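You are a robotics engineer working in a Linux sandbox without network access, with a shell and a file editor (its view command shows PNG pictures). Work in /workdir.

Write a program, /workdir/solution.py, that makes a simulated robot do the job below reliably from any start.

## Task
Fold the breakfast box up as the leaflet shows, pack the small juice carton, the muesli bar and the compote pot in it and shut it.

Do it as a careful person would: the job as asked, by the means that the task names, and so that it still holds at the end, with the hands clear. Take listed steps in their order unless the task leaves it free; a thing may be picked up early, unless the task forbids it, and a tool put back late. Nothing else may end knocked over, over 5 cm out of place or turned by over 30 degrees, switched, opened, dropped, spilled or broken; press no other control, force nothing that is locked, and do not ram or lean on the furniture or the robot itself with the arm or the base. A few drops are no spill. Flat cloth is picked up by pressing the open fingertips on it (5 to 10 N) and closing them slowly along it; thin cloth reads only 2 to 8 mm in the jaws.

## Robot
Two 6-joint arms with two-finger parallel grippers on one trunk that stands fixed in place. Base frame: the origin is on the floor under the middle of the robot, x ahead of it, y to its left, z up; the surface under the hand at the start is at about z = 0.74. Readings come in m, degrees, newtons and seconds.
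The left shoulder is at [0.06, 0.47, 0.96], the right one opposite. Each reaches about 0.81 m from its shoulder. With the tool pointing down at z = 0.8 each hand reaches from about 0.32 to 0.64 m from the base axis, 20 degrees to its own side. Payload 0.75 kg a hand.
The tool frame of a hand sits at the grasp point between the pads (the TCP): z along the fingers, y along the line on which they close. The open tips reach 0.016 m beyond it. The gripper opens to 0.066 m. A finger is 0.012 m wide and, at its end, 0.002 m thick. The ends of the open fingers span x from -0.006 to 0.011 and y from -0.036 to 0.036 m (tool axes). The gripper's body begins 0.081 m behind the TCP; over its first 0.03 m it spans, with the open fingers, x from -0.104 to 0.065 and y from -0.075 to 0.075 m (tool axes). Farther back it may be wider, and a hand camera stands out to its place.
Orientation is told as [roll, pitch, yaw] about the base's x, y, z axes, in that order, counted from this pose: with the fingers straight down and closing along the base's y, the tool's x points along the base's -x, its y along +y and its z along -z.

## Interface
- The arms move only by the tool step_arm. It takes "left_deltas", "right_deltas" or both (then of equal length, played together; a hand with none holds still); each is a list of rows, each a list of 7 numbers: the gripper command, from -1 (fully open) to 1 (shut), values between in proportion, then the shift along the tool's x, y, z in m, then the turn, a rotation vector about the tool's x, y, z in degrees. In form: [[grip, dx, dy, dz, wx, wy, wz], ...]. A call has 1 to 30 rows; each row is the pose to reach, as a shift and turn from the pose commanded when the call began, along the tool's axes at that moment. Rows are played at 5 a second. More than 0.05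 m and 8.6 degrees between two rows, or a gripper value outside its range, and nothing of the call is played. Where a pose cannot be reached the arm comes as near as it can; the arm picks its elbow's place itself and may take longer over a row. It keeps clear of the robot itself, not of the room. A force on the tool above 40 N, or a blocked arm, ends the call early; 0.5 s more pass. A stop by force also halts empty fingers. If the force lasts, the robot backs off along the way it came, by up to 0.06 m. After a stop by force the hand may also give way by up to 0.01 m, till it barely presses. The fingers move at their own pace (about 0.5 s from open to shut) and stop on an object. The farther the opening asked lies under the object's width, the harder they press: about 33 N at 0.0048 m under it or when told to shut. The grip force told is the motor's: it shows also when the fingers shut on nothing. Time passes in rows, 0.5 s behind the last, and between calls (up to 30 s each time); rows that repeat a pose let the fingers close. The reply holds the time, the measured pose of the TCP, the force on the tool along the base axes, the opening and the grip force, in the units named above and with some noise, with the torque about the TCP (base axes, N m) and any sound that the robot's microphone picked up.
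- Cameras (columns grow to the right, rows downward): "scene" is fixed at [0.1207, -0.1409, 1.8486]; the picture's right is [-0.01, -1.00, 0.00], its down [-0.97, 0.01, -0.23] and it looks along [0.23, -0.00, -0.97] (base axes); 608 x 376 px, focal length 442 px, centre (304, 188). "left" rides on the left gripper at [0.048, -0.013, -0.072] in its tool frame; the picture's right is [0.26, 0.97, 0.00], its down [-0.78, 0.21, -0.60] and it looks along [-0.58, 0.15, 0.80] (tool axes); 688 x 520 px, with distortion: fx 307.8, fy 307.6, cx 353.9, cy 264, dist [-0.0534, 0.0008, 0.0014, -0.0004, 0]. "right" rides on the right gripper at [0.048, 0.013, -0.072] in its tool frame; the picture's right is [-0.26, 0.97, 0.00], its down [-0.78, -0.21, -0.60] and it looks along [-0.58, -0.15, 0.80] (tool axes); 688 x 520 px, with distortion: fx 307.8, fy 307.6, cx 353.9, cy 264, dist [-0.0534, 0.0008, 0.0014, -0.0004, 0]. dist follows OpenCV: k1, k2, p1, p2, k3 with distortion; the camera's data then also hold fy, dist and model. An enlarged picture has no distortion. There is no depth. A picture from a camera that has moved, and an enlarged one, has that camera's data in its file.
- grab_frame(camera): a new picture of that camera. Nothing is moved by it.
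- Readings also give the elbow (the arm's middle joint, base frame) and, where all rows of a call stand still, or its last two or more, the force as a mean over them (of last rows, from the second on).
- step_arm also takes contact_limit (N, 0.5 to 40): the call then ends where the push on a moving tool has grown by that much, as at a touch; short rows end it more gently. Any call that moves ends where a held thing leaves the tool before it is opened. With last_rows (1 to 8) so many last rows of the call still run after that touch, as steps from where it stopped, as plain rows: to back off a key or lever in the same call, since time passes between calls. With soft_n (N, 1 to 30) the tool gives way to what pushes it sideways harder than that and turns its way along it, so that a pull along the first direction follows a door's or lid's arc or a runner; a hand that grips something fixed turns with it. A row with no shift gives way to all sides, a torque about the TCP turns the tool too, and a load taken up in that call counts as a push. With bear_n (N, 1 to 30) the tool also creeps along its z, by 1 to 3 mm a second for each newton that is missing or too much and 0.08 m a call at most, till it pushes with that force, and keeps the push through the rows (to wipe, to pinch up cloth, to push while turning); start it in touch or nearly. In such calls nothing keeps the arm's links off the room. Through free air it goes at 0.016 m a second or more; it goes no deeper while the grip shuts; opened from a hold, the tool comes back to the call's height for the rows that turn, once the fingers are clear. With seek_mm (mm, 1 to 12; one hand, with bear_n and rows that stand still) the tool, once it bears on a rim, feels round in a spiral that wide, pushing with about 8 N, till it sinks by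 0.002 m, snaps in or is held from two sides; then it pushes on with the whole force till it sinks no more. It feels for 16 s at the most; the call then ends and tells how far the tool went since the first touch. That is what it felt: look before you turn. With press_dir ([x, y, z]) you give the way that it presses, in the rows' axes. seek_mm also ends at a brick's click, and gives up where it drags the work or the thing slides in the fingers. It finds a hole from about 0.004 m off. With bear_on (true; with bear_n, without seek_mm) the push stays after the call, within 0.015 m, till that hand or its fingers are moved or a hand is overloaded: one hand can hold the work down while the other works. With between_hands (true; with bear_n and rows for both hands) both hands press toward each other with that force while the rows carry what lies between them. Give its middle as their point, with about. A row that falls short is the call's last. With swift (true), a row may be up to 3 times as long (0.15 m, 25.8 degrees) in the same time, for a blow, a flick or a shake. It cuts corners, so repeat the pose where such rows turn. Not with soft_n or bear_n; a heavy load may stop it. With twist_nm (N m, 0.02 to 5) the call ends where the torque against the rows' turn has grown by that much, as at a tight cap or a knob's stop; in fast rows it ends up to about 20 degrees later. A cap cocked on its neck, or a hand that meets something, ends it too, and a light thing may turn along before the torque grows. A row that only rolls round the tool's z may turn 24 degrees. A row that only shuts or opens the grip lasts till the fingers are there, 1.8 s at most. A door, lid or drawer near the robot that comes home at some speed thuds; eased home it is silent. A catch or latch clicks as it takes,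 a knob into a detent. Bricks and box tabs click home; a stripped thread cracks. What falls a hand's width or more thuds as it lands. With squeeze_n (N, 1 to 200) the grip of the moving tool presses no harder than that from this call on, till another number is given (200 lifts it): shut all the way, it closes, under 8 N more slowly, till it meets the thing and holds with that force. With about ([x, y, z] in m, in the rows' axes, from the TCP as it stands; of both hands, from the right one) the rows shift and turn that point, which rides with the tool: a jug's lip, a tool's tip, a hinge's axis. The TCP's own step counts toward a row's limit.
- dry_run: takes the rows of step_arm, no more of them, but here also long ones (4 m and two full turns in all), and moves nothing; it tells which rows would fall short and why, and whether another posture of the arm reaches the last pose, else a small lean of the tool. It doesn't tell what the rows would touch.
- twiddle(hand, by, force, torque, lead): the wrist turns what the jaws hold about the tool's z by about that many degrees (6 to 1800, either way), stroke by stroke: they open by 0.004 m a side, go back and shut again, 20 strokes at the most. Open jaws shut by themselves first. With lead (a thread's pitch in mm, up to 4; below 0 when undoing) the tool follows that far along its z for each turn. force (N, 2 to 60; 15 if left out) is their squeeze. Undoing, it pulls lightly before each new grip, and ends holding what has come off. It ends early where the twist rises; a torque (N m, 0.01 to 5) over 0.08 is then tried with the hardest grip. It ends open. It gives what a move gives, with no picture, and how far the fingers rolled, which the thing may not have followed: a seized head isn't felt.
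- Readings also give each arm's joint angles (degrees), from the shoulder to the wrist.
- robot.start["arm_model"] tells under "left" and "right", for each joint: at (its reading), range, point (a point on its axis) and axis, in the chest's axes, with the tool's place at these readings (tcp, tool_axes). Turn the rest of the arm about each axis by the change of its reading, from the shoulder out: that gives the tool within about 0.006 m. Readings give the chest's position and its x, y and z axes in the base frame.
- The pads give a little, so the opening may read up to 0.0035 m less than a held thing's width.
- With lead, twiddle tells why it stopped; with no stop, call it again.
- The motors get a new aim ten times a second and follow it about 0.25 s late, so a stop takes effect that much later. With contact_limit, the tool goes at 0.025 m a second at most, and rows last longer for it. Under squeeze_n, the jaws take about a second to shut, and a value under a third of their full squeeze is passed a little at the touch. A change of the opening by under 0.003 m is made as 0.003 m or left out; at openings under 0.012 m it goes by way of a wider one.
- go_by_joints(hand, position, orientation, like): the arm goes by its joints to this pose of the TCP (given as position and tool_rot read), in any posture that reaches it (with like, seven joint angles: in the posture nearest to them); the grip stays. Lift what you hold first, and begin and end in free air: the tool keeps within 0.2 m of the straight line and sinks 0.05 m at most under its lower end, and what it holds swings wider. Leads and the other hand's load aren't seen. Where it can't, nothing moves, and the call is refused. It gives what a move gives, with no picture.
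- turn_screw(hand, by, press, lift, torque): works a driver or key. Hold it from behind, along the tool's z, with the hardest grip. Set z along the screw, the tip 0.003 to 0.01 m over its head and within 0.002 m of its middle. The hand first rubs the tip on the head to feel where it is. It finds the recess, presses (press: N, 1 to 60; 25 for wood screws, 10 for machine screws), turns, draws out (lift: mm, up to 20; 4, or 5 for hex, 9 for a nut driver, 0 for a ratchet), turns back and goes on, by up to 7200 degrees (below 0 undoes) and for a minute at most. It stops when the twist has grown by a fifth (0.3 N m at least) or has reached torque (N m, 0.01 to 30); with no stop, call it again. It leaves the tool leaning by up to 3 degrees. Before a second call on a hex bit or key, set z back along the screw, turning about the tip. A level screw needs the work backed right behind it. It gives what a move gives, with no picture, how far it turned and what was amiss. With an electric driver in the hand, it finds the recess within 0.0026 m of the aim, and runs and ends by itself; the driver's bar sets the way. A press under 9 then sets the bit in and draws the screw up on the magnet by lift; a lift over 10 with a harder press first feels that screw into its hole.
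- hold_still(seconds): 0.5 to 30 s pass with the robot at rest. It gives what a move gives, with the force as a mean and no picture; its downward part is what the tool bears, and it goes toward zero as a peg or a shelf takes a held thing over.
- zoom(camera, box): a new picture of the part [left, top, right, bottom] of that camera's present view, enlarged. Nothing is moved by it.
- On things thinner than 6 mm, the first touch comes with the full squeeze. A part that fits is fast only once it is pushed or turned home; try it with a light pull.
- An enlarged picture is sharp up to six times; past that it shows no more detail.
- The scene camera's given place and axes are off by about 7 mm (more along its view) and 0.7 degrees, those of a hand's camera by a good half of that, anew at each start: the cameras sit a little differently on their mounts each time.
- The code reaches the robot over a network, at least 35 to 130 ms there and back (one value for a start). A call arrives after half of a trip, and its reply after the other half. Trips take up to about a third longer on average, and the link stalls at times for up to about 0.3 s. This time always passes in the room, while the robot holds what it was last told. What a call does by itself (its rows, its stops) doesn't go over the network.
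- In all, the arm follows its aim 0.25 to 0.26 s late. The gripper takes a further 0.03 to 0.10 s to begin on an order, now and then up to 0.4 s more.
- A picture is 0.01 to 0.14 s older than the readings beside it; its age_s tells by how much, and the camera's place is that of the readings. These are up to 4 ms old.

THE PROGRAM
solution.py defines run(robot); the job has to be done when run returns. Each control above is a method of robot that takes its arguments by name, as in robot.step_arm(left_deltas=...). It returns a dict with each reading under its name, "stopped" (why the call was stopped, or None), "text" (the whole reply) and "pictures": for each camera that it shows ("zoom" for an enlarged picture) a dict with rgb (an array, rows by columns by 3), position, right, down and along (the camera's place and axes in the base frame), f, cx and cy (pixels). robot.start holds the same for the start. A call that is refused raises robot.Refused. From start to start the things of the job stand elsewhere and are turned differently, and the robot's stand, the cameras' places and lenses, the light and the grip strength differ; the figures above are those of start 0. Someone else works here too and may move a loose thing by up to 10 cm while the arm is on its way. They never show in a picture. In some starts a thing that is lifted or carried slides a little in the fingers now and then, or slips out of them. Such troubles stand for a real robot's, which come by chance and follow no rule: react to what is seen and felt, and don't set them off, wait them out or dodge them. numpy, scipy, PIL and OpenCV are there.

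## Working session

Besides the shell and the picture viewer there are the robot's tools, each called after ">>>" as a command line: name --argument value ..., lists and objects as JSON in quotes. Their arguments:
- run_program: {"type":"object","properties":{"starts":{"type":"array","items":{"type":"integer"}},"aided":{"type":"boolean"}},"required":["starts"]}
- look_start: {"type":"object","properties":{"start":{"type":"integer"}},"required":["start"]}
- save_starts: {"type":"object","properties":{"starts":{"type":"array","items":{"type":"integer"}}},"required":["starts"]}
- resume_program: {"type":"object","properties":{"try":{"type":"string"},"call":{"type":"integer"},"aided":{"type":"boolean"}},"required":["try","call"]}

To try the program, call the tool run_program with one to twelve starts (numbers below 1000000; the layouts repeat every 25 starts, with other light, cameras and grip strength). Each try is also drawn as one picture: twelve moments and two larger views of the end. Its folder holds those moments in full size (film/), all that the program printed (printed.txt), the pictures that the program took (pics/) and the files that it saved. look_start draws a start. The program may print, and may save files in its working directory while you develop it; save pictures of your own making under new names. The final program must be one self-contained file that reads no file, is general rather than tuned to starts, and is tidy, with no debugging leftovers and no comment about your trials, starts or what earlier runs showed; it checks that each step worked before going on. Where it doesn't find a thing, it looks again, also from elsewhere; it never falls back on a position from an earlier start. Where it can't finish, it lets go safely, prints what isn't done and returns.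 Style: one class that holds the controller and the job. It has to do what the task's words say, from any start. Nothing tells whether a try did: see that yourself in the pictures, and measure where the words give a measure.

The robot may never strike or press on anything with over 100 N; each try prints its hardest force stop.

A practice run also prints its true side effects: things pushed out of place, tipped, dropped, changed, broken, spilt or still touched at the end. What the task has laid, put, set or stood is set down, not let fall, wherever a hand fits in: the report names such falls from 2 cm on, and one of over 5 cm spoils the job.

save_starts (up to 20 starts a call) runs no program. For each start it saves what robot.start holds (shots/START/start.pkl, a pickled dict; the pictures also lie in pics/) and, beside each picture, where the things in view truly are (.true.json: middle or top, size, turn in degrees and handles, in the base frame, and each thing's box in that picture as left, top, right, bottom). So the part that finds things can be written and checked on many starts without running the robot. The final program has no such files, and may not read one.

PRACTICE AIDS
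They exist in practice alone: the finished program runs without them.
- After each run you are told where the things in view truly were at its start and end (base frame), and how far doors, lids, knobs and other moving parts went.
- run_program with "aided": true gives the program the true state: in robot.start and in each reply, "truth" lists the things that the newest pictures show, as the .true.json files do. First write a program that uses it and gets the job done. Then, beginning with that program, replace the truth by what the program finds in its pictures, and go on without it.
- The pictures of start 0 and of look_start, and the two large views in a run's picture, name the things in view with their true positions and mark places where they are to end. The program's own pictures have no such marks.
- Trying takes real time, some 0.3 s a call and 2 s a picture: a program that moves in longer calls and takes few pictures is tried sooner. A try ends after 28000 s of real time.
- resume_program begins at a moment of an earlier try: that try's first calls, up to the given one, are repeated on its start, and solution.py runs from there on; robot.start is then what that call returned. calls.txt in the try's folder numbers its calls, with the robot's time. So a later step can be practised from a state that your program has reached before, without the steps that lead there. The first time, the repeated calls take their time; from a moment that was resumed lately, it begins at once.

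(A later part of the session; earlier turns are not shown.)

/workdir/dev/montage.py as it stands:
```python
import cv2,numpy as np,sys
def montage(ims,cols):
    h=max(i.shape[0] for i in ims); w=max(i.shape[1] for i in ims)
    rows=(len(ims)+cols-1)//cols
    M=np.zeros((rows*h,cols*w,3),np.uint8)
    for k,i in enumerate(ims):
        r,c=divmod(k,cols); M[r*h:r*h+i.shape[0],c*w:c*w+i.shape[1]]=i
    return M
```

```bash
cd /workdir; cat dev/base.py; cat dev/ctl.py
```

```text
import time
import numpy as np
from scipy.spatial.transform import Rotation as Rot

DOWN = np.diag([-1.0, 1.0, -1.0])
def rpy_to_R(rpy): return Rot.from_euler('xyz', rpy, degrees=True).as_matrix() @ DOWN
def R_to_rpy(R): return Rot.from_matrix(R @ DOWN).as_euler('xyz', degrees=True)
def rv(v): return Rot.from_rotvec(v, degrees=True).as_matrix()
def logR(R): return Rot.from_matrix(R).as_rotvec(degrees=True)
np.set_printoptions(precision=4, suppress=True, linewidth=200)

class Bot:
    def __init__(s, robot):
        s.r = robot; s.last = robot.start
        s.cmd = {h: s.meas(h) for h in ('left', 'right')}
        s.grip = {h: 1 - 2 * min(s.last[h + '_width'] / 0.066, 1) for h in ('left', 'right')}
    def meas(s, h):
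        return np.array(s.last[h + '_position']), rpy_to_R(s.last[h + '_tool_rot'])
    def rows(s, h, poses, grips):
        p0, R0 = s.cmd[h]
        return [[float(g)] + [float(v) for v in (p - p0) @ R0] + [float(v) for v in logR(R0.T @ R)] for (p, R), g in zip(poses, grips)]
    def play(s, paths, **kw):
        n = max(len(v) for v in paths.values())
        paths = {h: v + [v[-1]] * (n - len(v)) for h, v in paths.items()}
        for i in range(0, n, 30):
            a = {h + '_deltas': s.rows(h, [x[:2] for x in v[i:i + 30]], [x[2] for x in v[i:i + 30]]) for h, v in paths.items()}
            s.last = s.r.step_arm(**a, **kw)
            for h, v in paths.items():
                s.cmd[h] = v[i:i + 30][-1][:2]; s.grip[h] = v[i:i + 30][-1][2]
            if s.last['stopped']:
                print('STOPPED', s.last['stopped'])
                for h in paths: s.cmd[h] = s.meas(h)
                break
        return s.last
    def line(s, h, p, R=None, g=None, step=0.03, ang=7.0, n=None, start=None):
        p0, R0 = start or s.cmd[h]
        p = np.array(p, float); R = R0 if R is None else R
        w = logR(R0.T @ R)
        n = n or max(1, int(np.ceil(max(np.linalg.norm(p - p0) / step, np.linalg.norm(w) / ang))))
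        g = s.grip[h] if g is None else g
        return [(p0 + (p - p0) * k / n, R0 @ rv(w * k / n), g) for k in range(1, n + 1)]
    def move(s, h, p, R=None, g=None, step=0.03, ang=7.0, hold=0, **kw):
        path = s.line(h, p, R, g, step, ang)
        return s.play({h: path + [path[-1]] * hold}, **kw)
    def report(s, h, tag=''):
        p, R = s.meas(h); pc, Rc = s.cmd[h]
        print(tag, h, 't', s.last['time'], 'p', p, 'err mm', np.round((p - pc) * 1000, 1), 'rot err', np.round(logR(R @ Rc.T), 1), 'F', s.last[h + '_wrist_force'], 'q', s.last[h + '_joint angles'], 'w', s.last[h + '_width'])

def project(c, P):
    A = np.array([c['right'], c['down'], c['along']]); q = (np.atleast_2d(P) - c['position']) @ A.T
    x, y = q[:, 0] / q[:, 2], q[:, 1] / q[:, 2]
    if c.get('dist') is not None:
        k1, k2, p1, p2, k3 = c['dist']; r = x * x + y * y; k = 1 + k1 * r + k2 * r * r + k3 * r ** 3
        x, y = x * k + 2 * p1 * x * y + p2 * (r + 2 * x * x), y * k + p1 * (r + 2 * y * y) + 2 * p2 * x * y
    return np.c_[c['f'] * x + c['cx'], c.get('fy', c['f']) * y + c['cy']]
def zoom_at(robot, c, name, P, half):
    u, v = project(c, P)[0]; H, W = c['rgb'].shape[:2]
    hw, hh = half, half * H / W
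    u = np.clip(u, hw, W - hw); v = np.clip(v, hh, H - hh)
    return robot.zoom(camera=name, box=[int(u - hw), int(v - hh), int(u + hw), int(v + hh)])

L1, L2, L3 = 0.3059, 0.300, 0.1998
SIDE = {'left': -1.0, 'right': 1.0}
CT = np.array([[0, 0, 1.0], [0, 1, 0], [-1, 0, 0]])
QLIM = np.array([[-175, 175], [-104, 70], [2, 178], [-175, 175], [-105, 126], [-175, 175.]])
def Rx(a): a = np.radians(a); c, s = np.cos(a), np.sin(a); return np.array([[1, 0, 0], [0, c, -s], [0, s, c]])
def Ry(a): a = np.radians(a); c, s = np.cos(a), np.sin(a); return np.array([[c, 0, s], [0, 1, 0], [-s, 0, c]])
def Rz(a): a = np.radians(a); c, s = np.cos(a), np.sin(a); return np.array([[c, -s, 0], [s, c, 0], [0, 0, 1]])
def shoulder(h): return np.array([0.06, -0.47 * SIDE[h], 0.96])
def fk(h, q, full=False):
    s = SIDE[h]; A = Rz(s * q[0])
    e = shoulder(h) + A @ Ry(q[1] + 11.31) @ [0, 0, L1]
    B = A @ Ry(q[1] + q[2] - 90); w = e + B[:, 0] * L2
    R = B @ Rx(s * q[3]) @ Ry(q[4]) @ Rx(s * q[5]) @ CT
    return (w + R[:, 2] * L3, R, e, w) if full else (w + R[:, 2] * L3, R)
def ik(h, p, R, near=None):
    s = SIDE[h]; w = p - R[:, 2] * L3 - shoulder(h)
    phi = np.degrees(np.arctan2(w[1], w[0])); r = np.hypot(w[0], w[1]); d = np.hypot(r, w[2])
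    if d > L1 + L2 - 1e-4 or d < 0.05: return None
    up = np.degrees(np.arctan2(w[2], r))
    a1 = np.degrees(np.arccos((L1 ** 2 + d * d - L2 ** 2) / (2 * L1 * d))); a2 = np.degrees(np.arccos((L2 ** 2 + d * d - L1 ** 2) / (2 * L2 * d)))
    q2 = 90 - up - a1 - 11.31; b = a2 - up
    M = (Rz(phi) @ Ry(b)).T @ R @ CT.T
    q5 = np.degrees(np.arccos(np.clip(M[0, 0], -1, 1))); q4 = np.degrees(np.arctan2(M[1, 0], -M[2, 0])); q6 = np.degrees(np.arctan2(M[0, 1], M[0, 2]))
    wrap = lambda a: (a + 180) % 360 - 180
    sols = [np.array([s * phi, q2, b - q2 + 90, s * wrap(q4 + k), g * q5, s * wrap(q6 + k)]) for k, g in ((0, 1), (180, -1))]
    if near is None: return sols[0]
    return min(sols, key=lambda q: np.abs(q - near).sum())
def q6(a): return np.array([a[0], a[1], a[3], a[4], a[5], a[6]])
def frame(z, y):
    z = np.array(z, float); z /= np.linalg.norm(z); y = np.array(y, float); y -= z * (y @ z); y /= np.linalg.norm(y)
    return np.c_[np.cross(y, z), y, z]
def angles(r):
    return {t['name'][14:].replace('left ', 'L').replace('right ', 'R'): round(t['now']) for t in r.get('truth', []) if 'now' in t and abs(t['now']) > 0.5}
def thing(r, name):
    return next((t for t in r['truth'] if t['name'] == name), None)
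def jac(h, q, tip=np.zeros(3)):
    p, R, e, w = fk(h, q, True); s = SIDE[h]; S = shoulder(h); A = Rz(s * q[0]); B = A @ Ry(q[1] + q[2] - 90); p = p + R @ tip
    ax = [np.array([0, 0, s]), A[:, 1], A[:, 1], s * B[:, 0], (B @ Rx(s * q[3]))[:, 1], s * R[:, 2]]
    return np.array([np.r_[np.cross(a, p - c), a] for a, c in zip(ax, [S, S, e, w, w, w])]).T
import pickle, os
from vis import *
from scipy.optimize import least_squares
HANDS = ('left', 'right')
LAG = np.array([0.12, 0.73, 0.42, 0.19, 0.24, 0.16])
STIFF = np.array([86, 190, 190, 30, 80, 8.0])
TIP = np.array([0.003, 0.0, 0.016])
def sag(h, q):
    p, R, e, w = fk(h, q, True); S = shoulder(h); u = Rz(SIDE[h] * q[0])[:, 0]
    ms = [(0.8, (S + 2 * e) / 3), (0.35, (e + w) / 2), (0.4, 0.2 * e + 0.8 * w), (0.8, w + 0.088 * R[:, 2] - 0.017 * R[:, 0])]
    return np.array([0, 1.42 * sum(m * (c - S) @ u for m, c in ms), 1.2 * sum(m * (c - e) @ u for m, c in ms[1:]), 0, 0, 0])
def grip_for(w): return float(np.clip(1 - 2 * w / 0.066, -1, 1))

class Ctl:
    def __init__(s, robot):
        s.r = robot; s.last = robot.start; s.calls = 0
        s.off = {h: np.zeros(6) for h in HANDS}; s.mount = {}; s.shots = []
        s.cmd = {}; s.goal = {}; s.dirn = {h: np.zeros(6) for h in HANDS}; s.grip = {h: -1.0 for h in HANDS}
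        s.truth = {}
        for h in HANDS:
            if h + '_position' not in s.last: continue
            q = s.q_read(h); s.cmd[h] = fk(h, q - sag(h, q) * 0.5); s.goal[h] = q
            if h in robot.start.get('pictures', {}):
                p, R = fk(h, q); v = View(robot.start['pictures'][h]); s.mount[h] = (R.T @ (v.pos - p), R.T @ v.R)
        s.mount0 = dict(s.mount)
    def call(s, name, **kw):
        r = getattr(s.r, name)(**kw); s.calls += 1
        if 'left_position' in r: s.last = r
        for t in r.get('truth', []): s.truth[t['name']] = t
        return r
    def save(s, tag):
        d = {k: v for k, v in s.__dict__.items() if k not in ('r', 'shots')}; d['last'] = {k: v for k, v in s.last.items() if k != 'pictures'}
        pickle.dump(d, open(f'{tag}.ck', 'wb')); print('CHECKPOINT', tag, 'call', s.calls)
    def load(s, path):
        import glob
        s.__dict__.update(pickle.load(open(glob.glob(f'/workdir/runs/{path}.ck')[0], 'rb')))
    def q_read(s, h):
        q = q6(s.last[h + '_joint angles']); r = ik(h, np.array(s.last[h + '_position']), rpy_to_R(s.last[h + '_tool_rot']), q)
        return q if r is None or np.abs(r - q).max() > 0.5 else r
    def pose(s, h):
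        q = s.q_read(h); p, R = fk(h, q + s.off[h]); return p + R @ TIP, R
    def aim(s, h):
        p, R = fk(h, s.goal[h] + s.off[h]); return p + R @ TIP, R
    def force(s, h): return np.array(s.last[h + '_wrist_force'])
    def solve(s, h, tip, R, near):
        q = ik(h, tip - R @ TIP, R, near + s.off[h])
        if q is None: raise RuntimeError(f'{h} out of reach {tip}')
        q = q - s.off[h]
        if (q < QLIM[:, 0]).any() or (q > QLIM[:, 1]).any(): raise RuntimeError(f'{h} joint limit {q}')
        return q
    def guard(s, h, tip, R, g):
        from geo import hand_parts
        for n, V in hand_parts((1 - g) * 0.033).items():
            P = (V - TIP) @ R.T + tip
            if n not in ('f+', 'f-') and P[:, 2].min() < 0.744: raise RuntimeError(f'{h} {n} hits table {P[:, 2].min():.3f} at {s.toB(tip).round()}')
            if ((P[:, 0] < 0.18) & (P[:, 2] < 0.85)).any(): raise RuntimeError(f'{h} {n} hits plate at {s.toB(tip).round()}')
    def line(s, h, tip, R=None, g=None, step=0.03, ang=7.0, n=None, start=None):
        p0, R0 = start[:2] if start else s.aim(h)
        tip = np.array(tip, float); R = R0 if R is None else R; w = logR(R0.T @ R)
        n = n or max(1, int(np.ceil(max(np.linalg.norm(tip - p0) / step, np.linalg.norm(w) / ang))))
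        g = (start[2] if start else s.grip[h]) if g is None else g
        return [(p0 + (tip - p0) * k / n, R0 @ rv(w * k / n), g) for k in range(1, n + 1)]
    def via(s, h, pts, **kw):
        path = []
        for w in pts: path += s.line(h, *w, start=path[-1] if path else None, **kw)
        return path
    def play(s, paths, push=None, way=None, **kw):
        n = max(len(v) for v in paths.values()); plan = {}
        for h, v in paths.items():
            q, d, out = s.goal[h], s.dirn[h], []; qm = s.q_read(h)
            for k, (tip, R, g) in enumerate(v + [v[-1]] * (n - len(v))):
                s.guard(h, tip, R, g); q1 = s.solve(h, tip, R, q); dq = q1 - (q if k or np.abs(qm - q).max() > 1.5 else qm)
                d = np.clip(np.where(dq * d < 0, 0, d) + dq / (0.5 * LAG + 0.05), -1, 1)
                q = q1; give = 0
                if push and h in push:
                    F = np.array(push[h], float); F = F if F.ndim == 1 else F[min(k, len(F) - 1)]
                    give = np.degrees(jac(h, q, TIP)[:3].T @ F / STIFF)
                if way and h in way:
                    u = np.array(way[h], float); u = u if u.ndim == 1 else u[min(k, len(u) - 1)]
                    if u.any(): d = np.clip(np.degrees(np.linalg.solve(jac(h, q, TIP), np.r_[u / np.linalg.norm(u), 0, 0, 0])) * 0.005 / (0.5 * LAG + 0.05), -1, 1)
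                out.append((fk(h, q - sag(h, q) + LAG * d + give), g, q, d))
            plan[h] = out
        # rows that are too long are halved
        k = 0
        while k < n:
            far = False
            for h, v in plan.items():
                a = v[k - 1][0] if k else s.cmd[h]; b = v[k][0]
                far |= np.linalg.norm(a[0] - b[0]) > 0.048 or np.linalg.norm(logR(a[1].T @ b[1])) > 8.4
            if far:
                for h, v in plan.items():
                    a = v[k - 1][0] if k else s.cmd[h]; b = v[k][0]
                    v.insert(k, (((a[0] + b[0]) / 2, a[1] @ rv(logR(a[1].T @ b[1]) / 2)),) + v[k][1:])
                n += 1
            else: k += 1
        for i in range(0, n, 30):
            a = {}
            for h, v in plan.items():
                p0, R0 = s.cmd[h]
                a[h + '_deltas'] = [[float(g)] + ((p - p0) @ R0).tolist() + logR(R0.T @ R).tolist() for (p, R), g, _, _ in v[i:i + 30]]
            r = s.call('step_arm', **a, **kw); why = r['stopped']
            for h, v in plan.items():
                v = v[i:i + 30]
                if not why: s.cmd[h], s.grip[h], s.goal[h], s.dirn[h] = v[-1]; continue
                q = s.q_read(h); p, R = fk(h, q)
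                row = min(int(why.split('row ')[1].split()[0].strip(':,')), len(v)) - 1 if 'row ' in why else len(v) - 1
                if 'on the row' in why:
                    pts = [s.cmd[h]] + [x[0] for x in v[:row + 1]]; best = None
                    for A, B in list(zip(pts[:-1], pts[1:]))[-1:]:
                        e = B[0] - A[0]; t = np.clip((p - A[0]) @ e / max(e @ e, 1e-12), 0, 1)
                        s.cmd[h] = (A[0] + t * e, A[1] @ rv(logR(A[1].T @ B[1]) * t))
                else: s.cmd[h] = (p, R)
                s.grip[h] = v[row][1]; s.goal[h] = q; s.dirn[h] = np.zeros(6)
            if why:
                if 'as much as was asked' not in why: print('STOPPED', why)
                return why
            if 'short' in r['text']: raise RuntimeError(str([l for l in r['text'].split('\n') if 'short' in l]))
    def move(s, h, tip, R=None, g=None, step=0.03, ang=7.0, hold=0, push=None, way=None, **kw):
        path = s.line(h, tip, R, g, step, ang); return s.play({h: path + [path[-1]] * hold}, push=None if push is None else {h: push}, way=None if way is None else {h: way}, **kw)
    def sync(s, h):
        """Makes the commanded pose known."""
        p, R = s.cmd[h]; rpy = np.round(R_to_rpy(R), 3)
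        s.call('go_by_joints', hand=h, position=p.tolist(), orientation=rpy.tolist(), like=s.last[h + '_joint angles']); s.cmd[h] = (p, rpy_to_R(rpy))
    def report(s, h, tag=''):
        p, R = s.pose(h); pc, Rc = s.aim(h)
        print(tag, h[0], 'tipB', np.round(s.toB(p), 1), 'err', np.round((p - pc) @ s.B * 1000, 1), 'rot', np.round(logR(R @ Rc.T), 1), 'F', np.round(s.force(h) @ s.B), 'w', s.last[h + '_width'])
    def W(s, x, y, z): return s.C + s.B @ np.array([x, y, z]) / 1000
    def toB(s, p): return (p - s.C) @ s.B * 1000
    def cam_pose(s, h, q, off=None, mount=None):
        p, R = fk(h, q + (s.off[h] if off is None else off)); pc, Rc = mount or s.mount[h]
        return p + R @ pc, R @ Rc
    def look(s, h):
        v = View(s.call('grab_frame', camera=h)['pictures'][h])
        if h != 'scene':
            v.q = s.q_read(h); v.hand = h; v.pos, v.R = s.cam_pose(h, v.q)
            v.mask = finger_mask(v, s.mount[h][1], s.mount[h][0], s.last[h + '_width'], grow=14)
        return v
    def calib_shot(s, h):
        v = s.look(h); best = None
        for radii in ((12, 6, 3, 3), (40, 24, 12, 6, 3, 3), (70, 40, 24, 12, 6, 3, 3)):
            f = fit_flat(v, v.R.T @ s.B, v.R.T @ (s.C - v.pos), v.mask, radii)
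            if f and (best is None or f['n'] > best['n']): best = f
            if f and f['n'] > 0.85 * f['seen']: break
        f = best
        if f and f['n'] > 60 and f['n'] > 0.65 * f['seen']: s.shots.append((h, v.q, f)); s.calib_fit()
        else: print('bad shot', h, f and (f['n'], f['seen']))
    def calib_fit(s, verbose=False):
        def parts(x):
            off = {h: x[12 * i:12 * i + 6] for i, h in enumerate(HANDS)}
            mount = {h: (s.mount0[h][0] + x[12 * i + 6:12 * i + 9] / 1000, rv(x[12 * i + 9:12 * i + 12]) @ s.mount0[h][1]) for i, h in enumerate(HANDS)}
            return off, mount, np.array([x[24], x[25], 740]) / 1000, Rz(x[26])
        Ls = [np.linalg.cholesky(np.linalg.inv(np.linalg.inv(f['H']) + np.diag([0.0004 ** 2] * 3 + [0.0015 ** 2] * 3))).T for _, _, f in s.shots]
        def resid(x):
            off, mount, C, B = parts(x); o = []
            for (h, q, f), L in zip(s.shots, Ls):
                pc, Rc = s.cam_pose(h, q, off[h], mount[h]); Rb, tb = Rc.T @ B, Rc.T @ (C - pc); D = Rb @ f['R'].T
                o.append(L @ np.r_[D @ (f['c0'] - f['t']) + tb - f['c0'], np.radians(logR(D))])
            return np.r_[np.ravel(o), x[:24] / np.tile([1.2, 0.8, 0.8, 3, 1.5, 3, 4, 4, 4, 0.35, 0.35, 0.35], 2), (x[24:] - s.guess) / [15, 15, 2]]
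        if not hasattr(s, 'x'): s.guess = np.r_[s.C[:2] * 1000, np.degrees(np.arctan2(s.B[1, 0], s.B[0, 0]))]; s.x = np.r_[np.zeros(24), s.guess]
        r = least_squares(resid, s.x, loss='soft_l1', f_scale=2); s.x = r.x; s.off, s.mount, s.C, s.B = parts(r.x)
        if verbose: print('calib', r.x.round(1), 'res', np.abs(r.fun[:-27]).reshape(-1, 6).max(1).round(1))
    def calibrate(s):
        park = {'left': [0.33, 0.36, 0.98], 'right': [0.33, -0.42, 0.98]}
        s.play({h: s.line(h, park[h], DOWN) for h in HANDS})
        for h in HANDS: s.sync(h)
        for h in HANDS:
            sd = SIDE[h]
            for x, y, z, roll, pitch, yaw in [(0.38, 0.14, 0.89, 10, 0, 0), (0.36, 0.16, 0.85, 40, -10, -20), (0.33, 0.08, 0.85, 25, -15, 30), (0.36, 0.10, 0.86, 5, 5, 90), (0.40, 0.02, 0.85, 40, -15, 70), (0.42, 0.1, 0.84, 20, 10, 0)]:
                s.move(h, [x, s.C[1] - sd * y, z], Rx(sd * roll) @ Ry(pitch) @ Rz(sd * yaw) @ DOWN, hold=1); s.calib_shot(h)
            s.move(h, park[h], DOWN)
        s.calib_fit(True)
    def ang(s):
        return {n[14:].replace('left ', 'L').replace('right ', 'R'): round(t["now"], 1) for n, t in s.truth.items() if 'now' in t and abs(t['now']) > 0.5}
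    def peek(s, tag, cams=('scene',)):
        s.truth = {}
        for c in cams: s.call('grab_frame', camera=c)
        t = s.truth.get('breakfast box')
        print(tag, s.ang(), t and (np.round(s.toB(np.array(t['centre']))).tolist(), t['yaw'], t['tilt']))
```

```bash
cd /workdir; cat dev/ops.py
```

```text
from ctl import *
from geo import tool, clear, render
from montage import montage
Z = np.array([0, 0, 1.0]); OTHER = {'left': 'right', 'right': 'left'}
SHORT = {'front wall': 'front', 'back wall': 'back', 'lid': 'lid', 'tuck flap': 'tuck'}
for a, b in (('left', 'L'), ('right', 'R')):
    SHORT.update({f'{a} front ear': b + 'fear', f'{a} back ear': b + 'bear', f'{a} lid wing': b + 'wing', f'{a} outer wall': b + 'out', f'{a} wall top': b + 'top', f'{a} inner wall': b + 'in'})
class Ops(Ctl):
    known = {}; only = ()
    def call(s, name, **kw):
        r = super().call(name, **kw)
        if not s.known: s.known = {}; s.frames = []
        for t in r.get('truth', []):
            if 'now' in t: s.known[SHORT[t['name'][14:]]] = t['now']
        for l in r.get('text', '').split('\n'):
            if 'sound' in l or 'heard' in l or 'click' in l: print('SOUND', l, [k for k in r if 'sound' in k or 'hear' in k])
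        return r
    def A(s): return ' '.join(f'{k} {v:.0f}' for k, v in sorted(s.known.items()) if abs(v) > 1.5 and (not s.only or any(o in k for o in s.only)))
    def see(s):
        """Truth of all parts."""
        s.truth = {}
        c = s.call('grab_frame', camera='scene')['pictures']['scene']; s.scene = c
        for h in HANDS:
            if sum('now' in t for t in s.truth.values()) < 15: s.call('grab_frame', camera=h)
        for P in ((0, 200, 100), (160, 0, 30), (-160, 0, 30)):
            if sum('now' in t for t in s.truth.values()) < 15:
                r = zoom_at(s.r, c, 'scene', s.W(*P), 60); s.calls += 1
                for t in r['truth']:
                    s.truth[t['name']] = t
                    if 'now' in t: s.known[SHORT[t['name'][14:]]] = t['now']
    def focus(s, h):
        r = s.call('grab_frame', camera=h)
        print('focus', *[SHORT[t['name'][14:]] for t in r['truth'] if 'now' in t])
    def locate(s):
        s.see(); F = panel_frames(s.known); a, b = [], []
        t = s.truth['breakfast box']; C = np.r_[t['centre'][:2], 0.74]; yaw = t['yaw']
        for n, t in s.truth.items():
            if 'now' in t:
                k = SHORT[n[14:]]; R, p = F[k]; V = PANELS[k][3]; a.append((R @ ((V.min(0) + V.max(0)) / 2) + p)[:2]); b.append(t['centre'][:2])
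        a, b = np.array(a), np.array(b)
        f = lambda x: np.r_[(a @ Rz(x[2])[:2, :2].T + x[:2] - b).ravel() / 0.001, (x[:2] - C[:2]) / 0.0004, (x[2] - yaw) / 0.4]
        x = least_squares(f, np.r_[C[:2], yaw], loss='soft_l1').x; s.C = np.r_[x[:2], 0.74]; s.B = Rz(x[2])
        print('box', x.round(4), 'tilt', s.truth['breakfast box']['tilt'], s.A())
    def snap(s, tag, hands=HANDS, az=-35, el=25):
        H = {h: s.pose(h) + (s.last[h + '_width'],) for h in HANDS}
        print(tag, *[f"{h[0]}{s.toB(H[h][0]).round().astype(int)}F{(s.force(h) @ s.B).round().astype(int)}" for h in hands], s.A())
        s.frames.append(render(s.C, s.B, s.known, H, az=az, el=el, text=str(tag), size=(330, 270), scale=640)); cv2.imwrite('/workdir/dev/a.png', montage(s.frames[-12:], 4))
    def save(s, tag):
        f, s.frames = s.frames, []; super().save(tag); s.frames = f
    def P(s, h, X, Y, z): return s.W(SIDE[h] * X, Y, z)
    def V(s, h, X, Y, z): return s.B @ [SIDE[h] * X, Y, z]
    def T(s, h, az, pitch, roll=0): return tool(h, s.B, az, pitch, roll)
    def path(s, h, pts, **kw):
        """pts: (X, Y, z[, az, pitch, roll[, opening mm]]) in the hand's own half of the box frame."""
        return s.via(h, [(s.P(h, *w[:3]), s.T(h, *w[3:6]) if len(w) > 3 else None, grip_for(w[6] / 1000) if len(w) > 6 else None) for w in pts], **kw)
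    def go(s, h, *pts, step=0.03, ang=7.0, hold=0, push=None, way=None, **kw):
        p = s.path(h, pts, step=step, ang=ang)
        return s.play({h: p + p[-1:] * hold}, push=None if push is None else {h: push}, way=None if way is None else {h: way}, **kw)
    def arc(s, h, tip, R, g=None, height=0.87):
        """Up, over by the joints, and down."""
        p0, R0 = s.aim(h); g = s.grip[h] if g is None else g
        path = s.line(h, np.r_[p0[:2], height]) if p0[2] < height - 0.002 else []
        a = s.solve(h, *(path[-1][:2] if path else (p0, R0)), s.goal[h]); top = np.r_[tip[:2], max(height, tip[2])]
        b = ik(h, top - R @ TIP, R)
        if b is None: raise RuntimeError(f'{h} out of reach {top}')
        b = b - s.off[h]; n = int(np.abs((b - a) / [4, 4, 5, 6, 6, 7]).max()) + 1
        for k in range(1, n + 1):
            p, Rk = fk(h, a + (b - a) * k / n + s.off[h]); p = p + Rk @ TIP; p[2] = max(p[2], height); path.append((p, Rk, g))
        if top[2] > tip[2]: path += s.line(h, tip, R, g, start=path[-1])
        return path
    def swing(s, h, tip, R, g=None, over=0.0):
        p0, R0 = s.aim(h); g = s.grip[h] if g is None else g
        path = s.line(h, np.r_[p0[:2], max(p0[2], 0.79)]); home = ik(h, np.array([0.33, -0.38 * SIDE[h], 1.02 - L3]), DOWN)[:3]
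        a = s.solve(h, *path[-1][:2], s.goal[h]); b = ik(h, tip + Z * over - R @ TIP, R) - s.off[h]
        qs = [a, np.r_[home, a[3:]], np.r_[home, b[3:]], b]
        for a, b in zip(qs[:-1], qs[1:]):
            n = int(np.abs((b - a) / [4, 4, 5, 7, 7, 8]).max()) + 1
            for k in range(1, n + 1):
                p, Rk = fk(h, a + (b - a) * k / n + s.off[h]); path.append((p + Rk @ TIP, Rk, g))
        return path + s.line(h, tip, R, g, start=path[-1])
    def play(s, paths, **kw):
        bad = {}
        for h, v in paths.items():
            for tip, R, g in v[::-3]:
                for k, d in clear(s.C, s.B, s.known, {h: (tip, R, round((1 - g) * 3.3) / 100)}, 6).items():
                    if k[2] != 'f' and '|' in k and 'leaf' not in k: bad[k] = min(d, bad.get(k, 99))
        if bad: print('CLOSE', bad, s.toB(tip).round())
        return super().play(paths, **kw)
    def fly(s, h, X, Y, z, az, pitch, roll=0, w=None, height=0.87):
        return s.play({h: s.arc(h, s.P(h, X, Y, z), s.T(h, az, pitch, roll), None if w is None else grip_for(w / 1000), height)})
    def press(s, h, X, Y, force=14):
        s.go(h, (X, Y, 8), step=0.015); s.go(h, (X, Y, 2), push=[0, 0, -force], way=-Z)
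    def rise(s, h, dz=0.03): s.move(h, s.pose(h)[0] + [0, 0, dz], step=0.015)
    def flick(s, h, X, Y, L, top=36, turn=0.5):
        n = s.V(h, 1, 0, 0); ax = np.cross(n, Z); R0 = s.T(h, 0, 90, -90); c = n @ R0 * -0.002; S, D, N = 9, 4, 5
        P = lambda x, y, z, R=R0: s.P(h, x, y, z) - R @ c
        def tip(): p, R = s.pose(h); return s.toB(p + R @ c) * [SIDE[h], 1, 1]
        s.move(h, P(X + 6, Y, 7), R0, g=1, step=0.015)
        s.move(h, P(X + 5, Y, 1), push=[0, 0, -3], way=-Z); t0 = tip(); z0 = t0[2]
        s.play({h: [(P(X - 2, Y, z0), R0, 1)] * 2}, push={h: [-S / 2 * n - D * Z, -S * n - D * Z]}, way={h: -n}); t1 = tip(); x1, y1 = t1[:2]
        path, F = [], []
        for th in np.linspace(0, top, 7):
            t = np.radians(th); R = rv(turn * th * ax) @ R0
            path.append((P(x1 - L * (1 - np.cos(t)), y1, z0 + L * np.sin(t), R), R, 1)); F.append(-N * (n * np.cos(t) + Z * np.sin(t)) - (2 * Z if th == 0 else 0))
        s.play({h: path}, push={h: F}, way={h: [-n, [0, 0, 0]]}); a = s.A(); t2 = tip()
        s.move(h, P(X + 14, Y, t2[2] + 4), R0); print('flick', t0.round(1), t1.round(1), t2.round(1), a, '->', s.A())
    def carry(s, h, name, to, yaw_to):
        t = s.truth[name]; c = np.array(t['centre']); best = None
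        for yaw in ([t['yaw'], t['yaw'] + 180] if 'pot' not in name else np.arange(0, 360, 10)):
            for tilt in (0, -15, 15, -30, 30, -40, 40):
                R = Rz(yaw) @ Ry(tilt) @ DOWN; q = ik(h, c + [0, 0, 0.06], R)
                if q is None or q[2] < 25 or abs(q[5]) > 140: continue
                cost = abs(tilt) + abs(q[5]) * 0.1 + abs(q[3]) * 0.2
                if best is None or cost < best[0]: best = (cost, R, yaw, tilt)
        _, R, yaw, tilt = best; z = 0.749 if 'bar' not in name else 0.745
        tip = np.r_[c[:2], z] + R[:, 2] * [1, 1, 0] * 0.012
        s.play({h: s.arc(h, tip + [0, 0, 0.05], R, -1)}); s.move(h, tip, step=0.015); s.move(h, tip, g=1, hold=4, squeeze_n=8)
        print('grip', name, tilt, s.last[h + '_width'], s.last[h + '_grasp_force'])
        R2 = min((Rz(yaw_to + k) @ Ry(tilt) @ DOWN for k in (0, 180)), key=lambda R: abs(ik(h, np.r_[to, z], R)[5]))
        tip2 = np.r_[to, z] + R2[:, 2] * [1, 1, 0] * 0.012
        s.play({h: s.arc(h, tip2 + [0, 0, 0.015], R2, height=0.83)}); s.move(h, tip2, step=0.008); s.move(h, tip2, g=-1, hold=2); s.rise(h, 0.08)
    def drag(s, h, X, Y, C, yaw, pitch=75):
        """Both open tips press on the blank and take it to (C, yaw)."""
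        s.fly(h, X, Y, 30, 0, pitch, 0, 66); s.press(h, X, Y); p0, R0 = s.pose(h); R0 = s.aim(h)[1]
        y0 = np.degrees(np.arctan2(s.B[1, 0], s.B[0, 0])); d = (yaw - y0 + 180) % 360 - 180; C = np.r_[C, 0.74]
        n = int(max(np.linalg.norm(C - s.C) / 0.012, abs(d) / 4)) + 1; Rm = s.pose(h)[1]
        path = [(s.C + (C - s.C) * k / n + Rz(d * k / n) @ (p0 - s.C), Rz(d * k / n) @ R0, -1) for k in range(1, n + 1)]
        u = path[-1][0] - path[-2][0] if n > 1 else path[0][0] - p0; u /= np.linalg.norm(u)
        s.play({h: path}, push={h: 4 * u - 11 * Z}); p, R, _ = path[-1]; pa, Ra = p, R
        for _ in range(3):
            e = (p - s.pose(h)[0]) * [1, 1, 0]; w = logR(Rz(d) @ Rm @ s.pose(h)[1].T)[2]; print('drag err', (e * 1000).round(1), round(w, 1))
            if np.linalg.norm(e) < 0.003 and abs(w) < 1: break
            pa = pa + e; Ra = Rz(w) @ Ra; s.move(h, pa, Ra, push=4 * u - 11 * Z)
        s.move(h, s.pose(h)[0], R, push=-3 * Z, way=Z)
        s.rise(h); s.C, s.B = C, Rz(yaw)
    def on_panel(s, h, name, ang, X, Y, beta, flip=1, dz=0):
        """Tool in the panel's plane, coming from the own side's +X turned by beta toward +Y."""
        sd = SIDE[h]; Rp, tp = panel_frames(ang)[name]; b = np.radians(beta)
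        d = np.array([sd * np.cos(b), np.sin(b), 0]); x = flip * np.array([-sd * np.sin(b), np.cos(b), 0])
        return s.C + s.B @ (Rp @ np.array([sd * X, Y, dz]) / 1000 + tp), s.B @ Rp @ np.c_[x, np.cross(-d, x), -d]
    def pry(s, h, edge, n, top=32, F=13, Rv=None):
        ax = np.cross(n, Z); Rv = s.T(h, 0, 90, -90) if Rv is None else Rv
        R0 = rv(-2 * ax) @ Rv; mid = edge - n * 0.029; e = n @ Rv
        s.play({h: s.swing(h, mid + Z * 0.04 + n * 0.04, R0, -1)}); s.move(h, mid + Z * 0.015)
        s.move(h, mid + Z * 0.006); s.move(h, mid + Z * 0.0025, push=-F * Z, way=-Z); f0 = s.force(h)[2]
        s.move(h, mid + Z * 0.0025, g=grip_for(0.05), hold=2, push=-F * Z, way=-Z, squeeze_n=200); w = s.last[h + '_width']; gf = s.last[h + '_grasp_force']
        p, R = s.pose(h); Bt = p - R @ e * (w / 2 + 0.001); path = []
        for th in np.arange(4, top + 1, 4):
            Q = rv(th * ax); tip = Bt + Q @ (p - Bt)
            try: s.solve(h, tip, Q @ R0, s.goal[h])
            except RuntimeError: break
            path.append((tip, Q @ R0, grip_for(0.05)))
        s.play({h: path}, push={h: -F * Z}); a = s.A(); w1 = s.last[h + '_width']; g1 = s.last[h + '_grasp_force']
        s.move(h, s.aim(h)[0], g=-1, hold=1); s.move(h, s.pose(h)[0] + n * 0.004 + Z * 0.03)
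        print('pry', f0, w, gf, 'to', len(path) * 4, w1, g1, a, '->', s.A())
    def pt(s, h, name, ang, X, Y, dz=0):
        Rp, tp = panel_frames(ang)[name]; return s.C + s.B @ (Rp @ np.array([SIDE[h] * X, Y, dz]) / 1000 + tp)
    def low(s, R, w=0.0):
        """How far the fingertips' lowest corner lies under the TIP."""
        return 0.0057 * abs(R[2, 0]) + (w / 2 + 0.002) * abs(R[2, 1])
    def hold(s, h, X, Y, az=30, pitch=60, roll=0, force=15, height=0.83):
        R = s.T(h, az, pitch, roll); p = s.P(h, X, Y, 2.5) + Z * s.low(R)
        s.play({h: s.swing(h, p + Z * 0.03, R, 1, 0.02)}); s.move(h, p + Z * 0.006, step=0.015); s.move(h, p, push=-force * Z, way=-Z)
    def state(s, tag, hands=HANDS):
        t = s.truth['breakfast box']; print('off', s.toB(np.array(t['centre'])).round().astype(int), round(t['yaw'] - np.degrees(np.arctan2(s.B[1, 0], s.B[0, 0]))), t['tilt'], end=' | '); s.snap(tag, hands)
    def wall(s, wall, to, yaw):
        h, g = 'right', 'left'; sy = 1 if wall == 'back' else -1; ear = 'Rbear' if sy > 0 else 'Rfear'
        def at(w, e, be, Y=93): return s.on_panel(h, ear, {wall: w, ear: e}, 132, sy * Y, sy * be, sy)
        p, R = at(0, 42, 8); N = s.V(h, -0.67, 0, 0.74)
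        s.play({h: s.swing(h, s.P(h, 168, sy * 90, 5) + N * 0.012, R, grip_for(0.024), 0.02)})
        s.hold(g, 0, 0, 0, 60, 0) if sy > 0 else s.hold(g, 0, -5, 10, 62, 90)
        s.play({h: s.via(h, [(s.P(h, 148, sy * 90, 5) + N * 0.012,), (p + N * 0.012,)], step=0.01)}); s.move(h, p, g=1, hold=3, squeeze_n=10)
        s.play({h: s.via(h, [at(*k) for k in ((15, 40, 16), (30, 35, 25), (45, 28, 33), (60, 22, 40), (80, 14, 43))], step=0.01, ang=5)}); s.state('80', [h])
        s.move(h, s.aim(h)[0], g=1, hold=1, squeeze_n=200)
        s.move(g, s.pose(g)[0] + Z * 0.01); s.go(g, (40, -5, 70), (200, -5, 110))
        s.C, s.B = np.r_[to, 0.74], Rz(yaw); s.move(h, *at(80, 14, 43), step=0.015)
        arc = [(95, 5, 43), (110, -3, 43), (125, -11, 43), (138, -18, 43), (148, -24, 43)]
        s.play({h: s.via(h, [at(*k) for k in arc], step=0.01, ang=5)}); s.state('148', [h])
        def by(w, dz):
            R = s.T(g, -sy * 25, 55); n = s.pt(g, wall, {wall: w}, 80, sy * 101, -1000) - s.pt(g, wall, {wall: w}, 80, sy * 101)
            return s.pt(g, wall, {wall: w}, 80, sy * 101, dz) + n * (0.0057 * abs(n @ R[:, 0]) + 0.002 * abs(n @ R[:, 1])), R
        p, R = by(145, -20); s.play({g: s.swing(g, p + s.V(g, 0.1, 0, 0.02), R)}); s.move(g, p); s.move(g, *by(145, -1), step=0.01)
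        s.play({g: s.line(g, *by(154, -1), n=2) + [by(154, -1) + (1,)] * 5, h: s.line(h, *at(156, -33, 43), n=2)}, push={g: -20 * Z}, way={g: -Z}); s.state('pressed')
        s.play({g: s.via(g, [by(146, -1), by(146, -20)], step=0.01), h: s.line(h, *at(148, -24, 43), n=2)}); s.state('off')
        s.go(g, (200, -10, 70))
        s.play({h: s.via(h, [at(*k) for k in ((135, -17, 43), (120, -12, 43, 91), (105, -10, 43, 89), (91, -10, 43, 87))], step=0.01, ang=5)}); s.state('88', [h])
        p, R = s.aim(h); s.move(h, p, g=grip_for(0.024), hold=2); s.move(h, p - R[:, 2] * 0.05); s.move(h, p - R[:, 2] * 0.05 + s.V(h, 0.05, 0, 0.02))
    def grab_front(s, h, X=40, pitch=62):
        w = s.known['front']; R = s.T(h, 0, pitch, 0); y0 = -58.5 - 42 * np.cos(np.radians(w))
        s.play({h: s.swing(h, s.P(h, X + 20, y0, 75), R, grip_for(0.04), 0.05)})
        s.go(h, (X, y0, 33), step=0.015); s.move(h, s.P(h, X, -58.5, 33), g=1, hold=3, squeeze_n=200); s.move(h, s.P(h, X, -58.5, 32.5), push=-6 * Z, way=-Z)
    def let_go(s, h, w=0.04, back=0.055):
        p, R = s.pose(h); R = s.aim(h)[1]; s.move(h, p, g=grip_for(w), hold=2); s.move(h, p - R[:, 2] * back)
    def ear(s, h, sy, top=165, wait=1.5):
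        wall = 'back' if sy > 0 else 'front'; k = h[0].upper() + wall[0] + 'ear'; w0 = s.known[wall]
        def at(e, c=None, back=False):
            az = np.interp(e, [55, 90, 125, 160], [0, 5, 12, 22] if sy > 0 else [0, 0, 0, -6]); c = c or np.interp(e, [45, 160], [42, 32])
            w = 90 if sy < 0 else 67 if back else np.interp(e, [0, 40, 90, 150], [w0, 88, 86, 67])
            p = s.pt(h, k, {wall: w, k: e}, 103.5 + c, sy * 86, -3); p[2] = max(p[2], 0.767)
            return p, s.T(h, az, 41, 0), 1
        s.play({h: s.swing(h, *at(-18, 85)) if sy > 0 else s.line(h, *at(-18, 85))}); s.focus(h)
        s.play({h: s.via(h, [at(e) for e in np.linspace(-22, top, 13)], step=0.012)}); s.call('hold_still', seconds=wait); s.state('swept', [h])
        s.play({h: s.via(h, [at(e, None, 1) for e in (145, 130, 115, 100, 85, 70)] + [at(30, 75, 1)], step=0.012)}); s.state('back', [h])
    def erect(s, h, R):
        s.play({h: s.via(h, [(s.P(h, 200, 20, 125), R, 1), (s.P(h, 185, 135, 120),), (s.P(h, 120, 135, 120),)])})
        s.play({h: s.via(h, [(s.P(h, 120, 55, 125),)], step=0.015)}); s.state('pushed', [h]); s.play({h: s.via(h, [(s.P(h, 120, 95, 125),)], step=0.005)})
        s.go(h, (185, 95, 125), (200, 0, 125)); s.state('erect', [h])
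    def side_at(s, h, ang, c, pitch, gap, finger, off=0.0):
        """finger: +1 the outer (lower) one, -1 the inner one; its tip lies on the inner wall's outside."""
        k = h[0].upper(); R = rv(8 * s.B[:, 0]) @ s.T(h, 0, pitch, 90); e = R[:, 1] * np.sign(R[:, 1] @ s.V(h, 1, 0, -1))
        p = s.pt(h, k + 'in', dict(zip((k + 'out', k + 'top', k + 'in'), ang)), 168.6 + c, -6, -1.5 - off)
        return p - finger * e * gap / 2000, R, grip_for(gap / 1000)
    def raise_side(s, h):
        R = s.T(h, 0, 42, 90); N = s.V(h, -0.67, 0, 0.74); g = grip_for(0.04)
        s.play({h: s.swing(h, s.P(h, 270, -15, 25) + N * 0.02, R, g)}); s.move(h, s.P(h, 236, -6, 5) + N * 0.02); s.move(h, s.P(h, 215, -6, 5) + N * 0.02, step=0.01); s.state('under', [h])
        for ang, c in (((12, 3, 17), 40), ((25, 6, 18), 36), ((45, 12, 20), 35), ((70, 22, 26), 35), ((82, 32, 33), 38), ((89, 45, 45), 42)):
            s.move(h, *s.side_at(h, ang, c, 42, 40, 1), step=0.01)
            if ang[0] > 80: s.state(ang, [h])
        s.play({h: s.via(h, [s.side_at(h, a, 35, 42, 40, 1, o) for a, o in (((80, 32, 33), 0), ((65, 25, 25), 0), ((45, 20, 20), 10))], step=0.015)}); s.move(h, s.aim(h)[0] + s.V(h, 0.05, 0, 0.02))
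    def roll_side(s, h):
        k = h[0].upper(); a0 = [s.known[k + n] for n in ('out', 'top', 'in')]; R = rv(8 * s.B[:, 0]) @ s.T(h, 0, 90, 90); R1 = rv(8 * s.B[:, 0]) @ s.T(h, 0, 78, 90)
        def at(X, z, gap, R=R): return s.P(h, X, -6, z) + R[:, 1] * np.sign(R[:, 1] @ s.V(h, 1, 0, 0)) * gap / 2000, R, grip_for(gap / 1000)
        s.play({h: s.swing(h, *at(205, 70, 20, R1))}); s.focus(h)
        for w in ((125, 68, 20, R1), (104, 70, 20, R1), (97, 67, 20, R1), (93, 61, 26), (91, 54, 30), (84, 40, 36), (82, 26, 36), (88, 19, 24)):
            s.move(h, *at(*w), step=0.012); s.state(w[:2], [h])
        for sq, F in ((12, 0), (200, 0), (18, 30)):
            s.move(h, s.P(h, 103.2, -6, 17), R, g=1, hold=4, squeeze_n=sq); print(s.last[h + '_width'], s.last[h + '_grasp_force']); s.state('squeezed', [h])
            if F: s.move(h, s.P(h, 103.2, -6, 15), R, step=0.004, push=-F * Z, way=-Z); s.state('down', [h])
            s.move(h, s.P(h, 102, -6, 16), g=grip_for(0.022), hold=2); s.state('open', [h])
            if sum(s.known[k + n] for n in ('out', 'top', 'in')) > 266: return True
```

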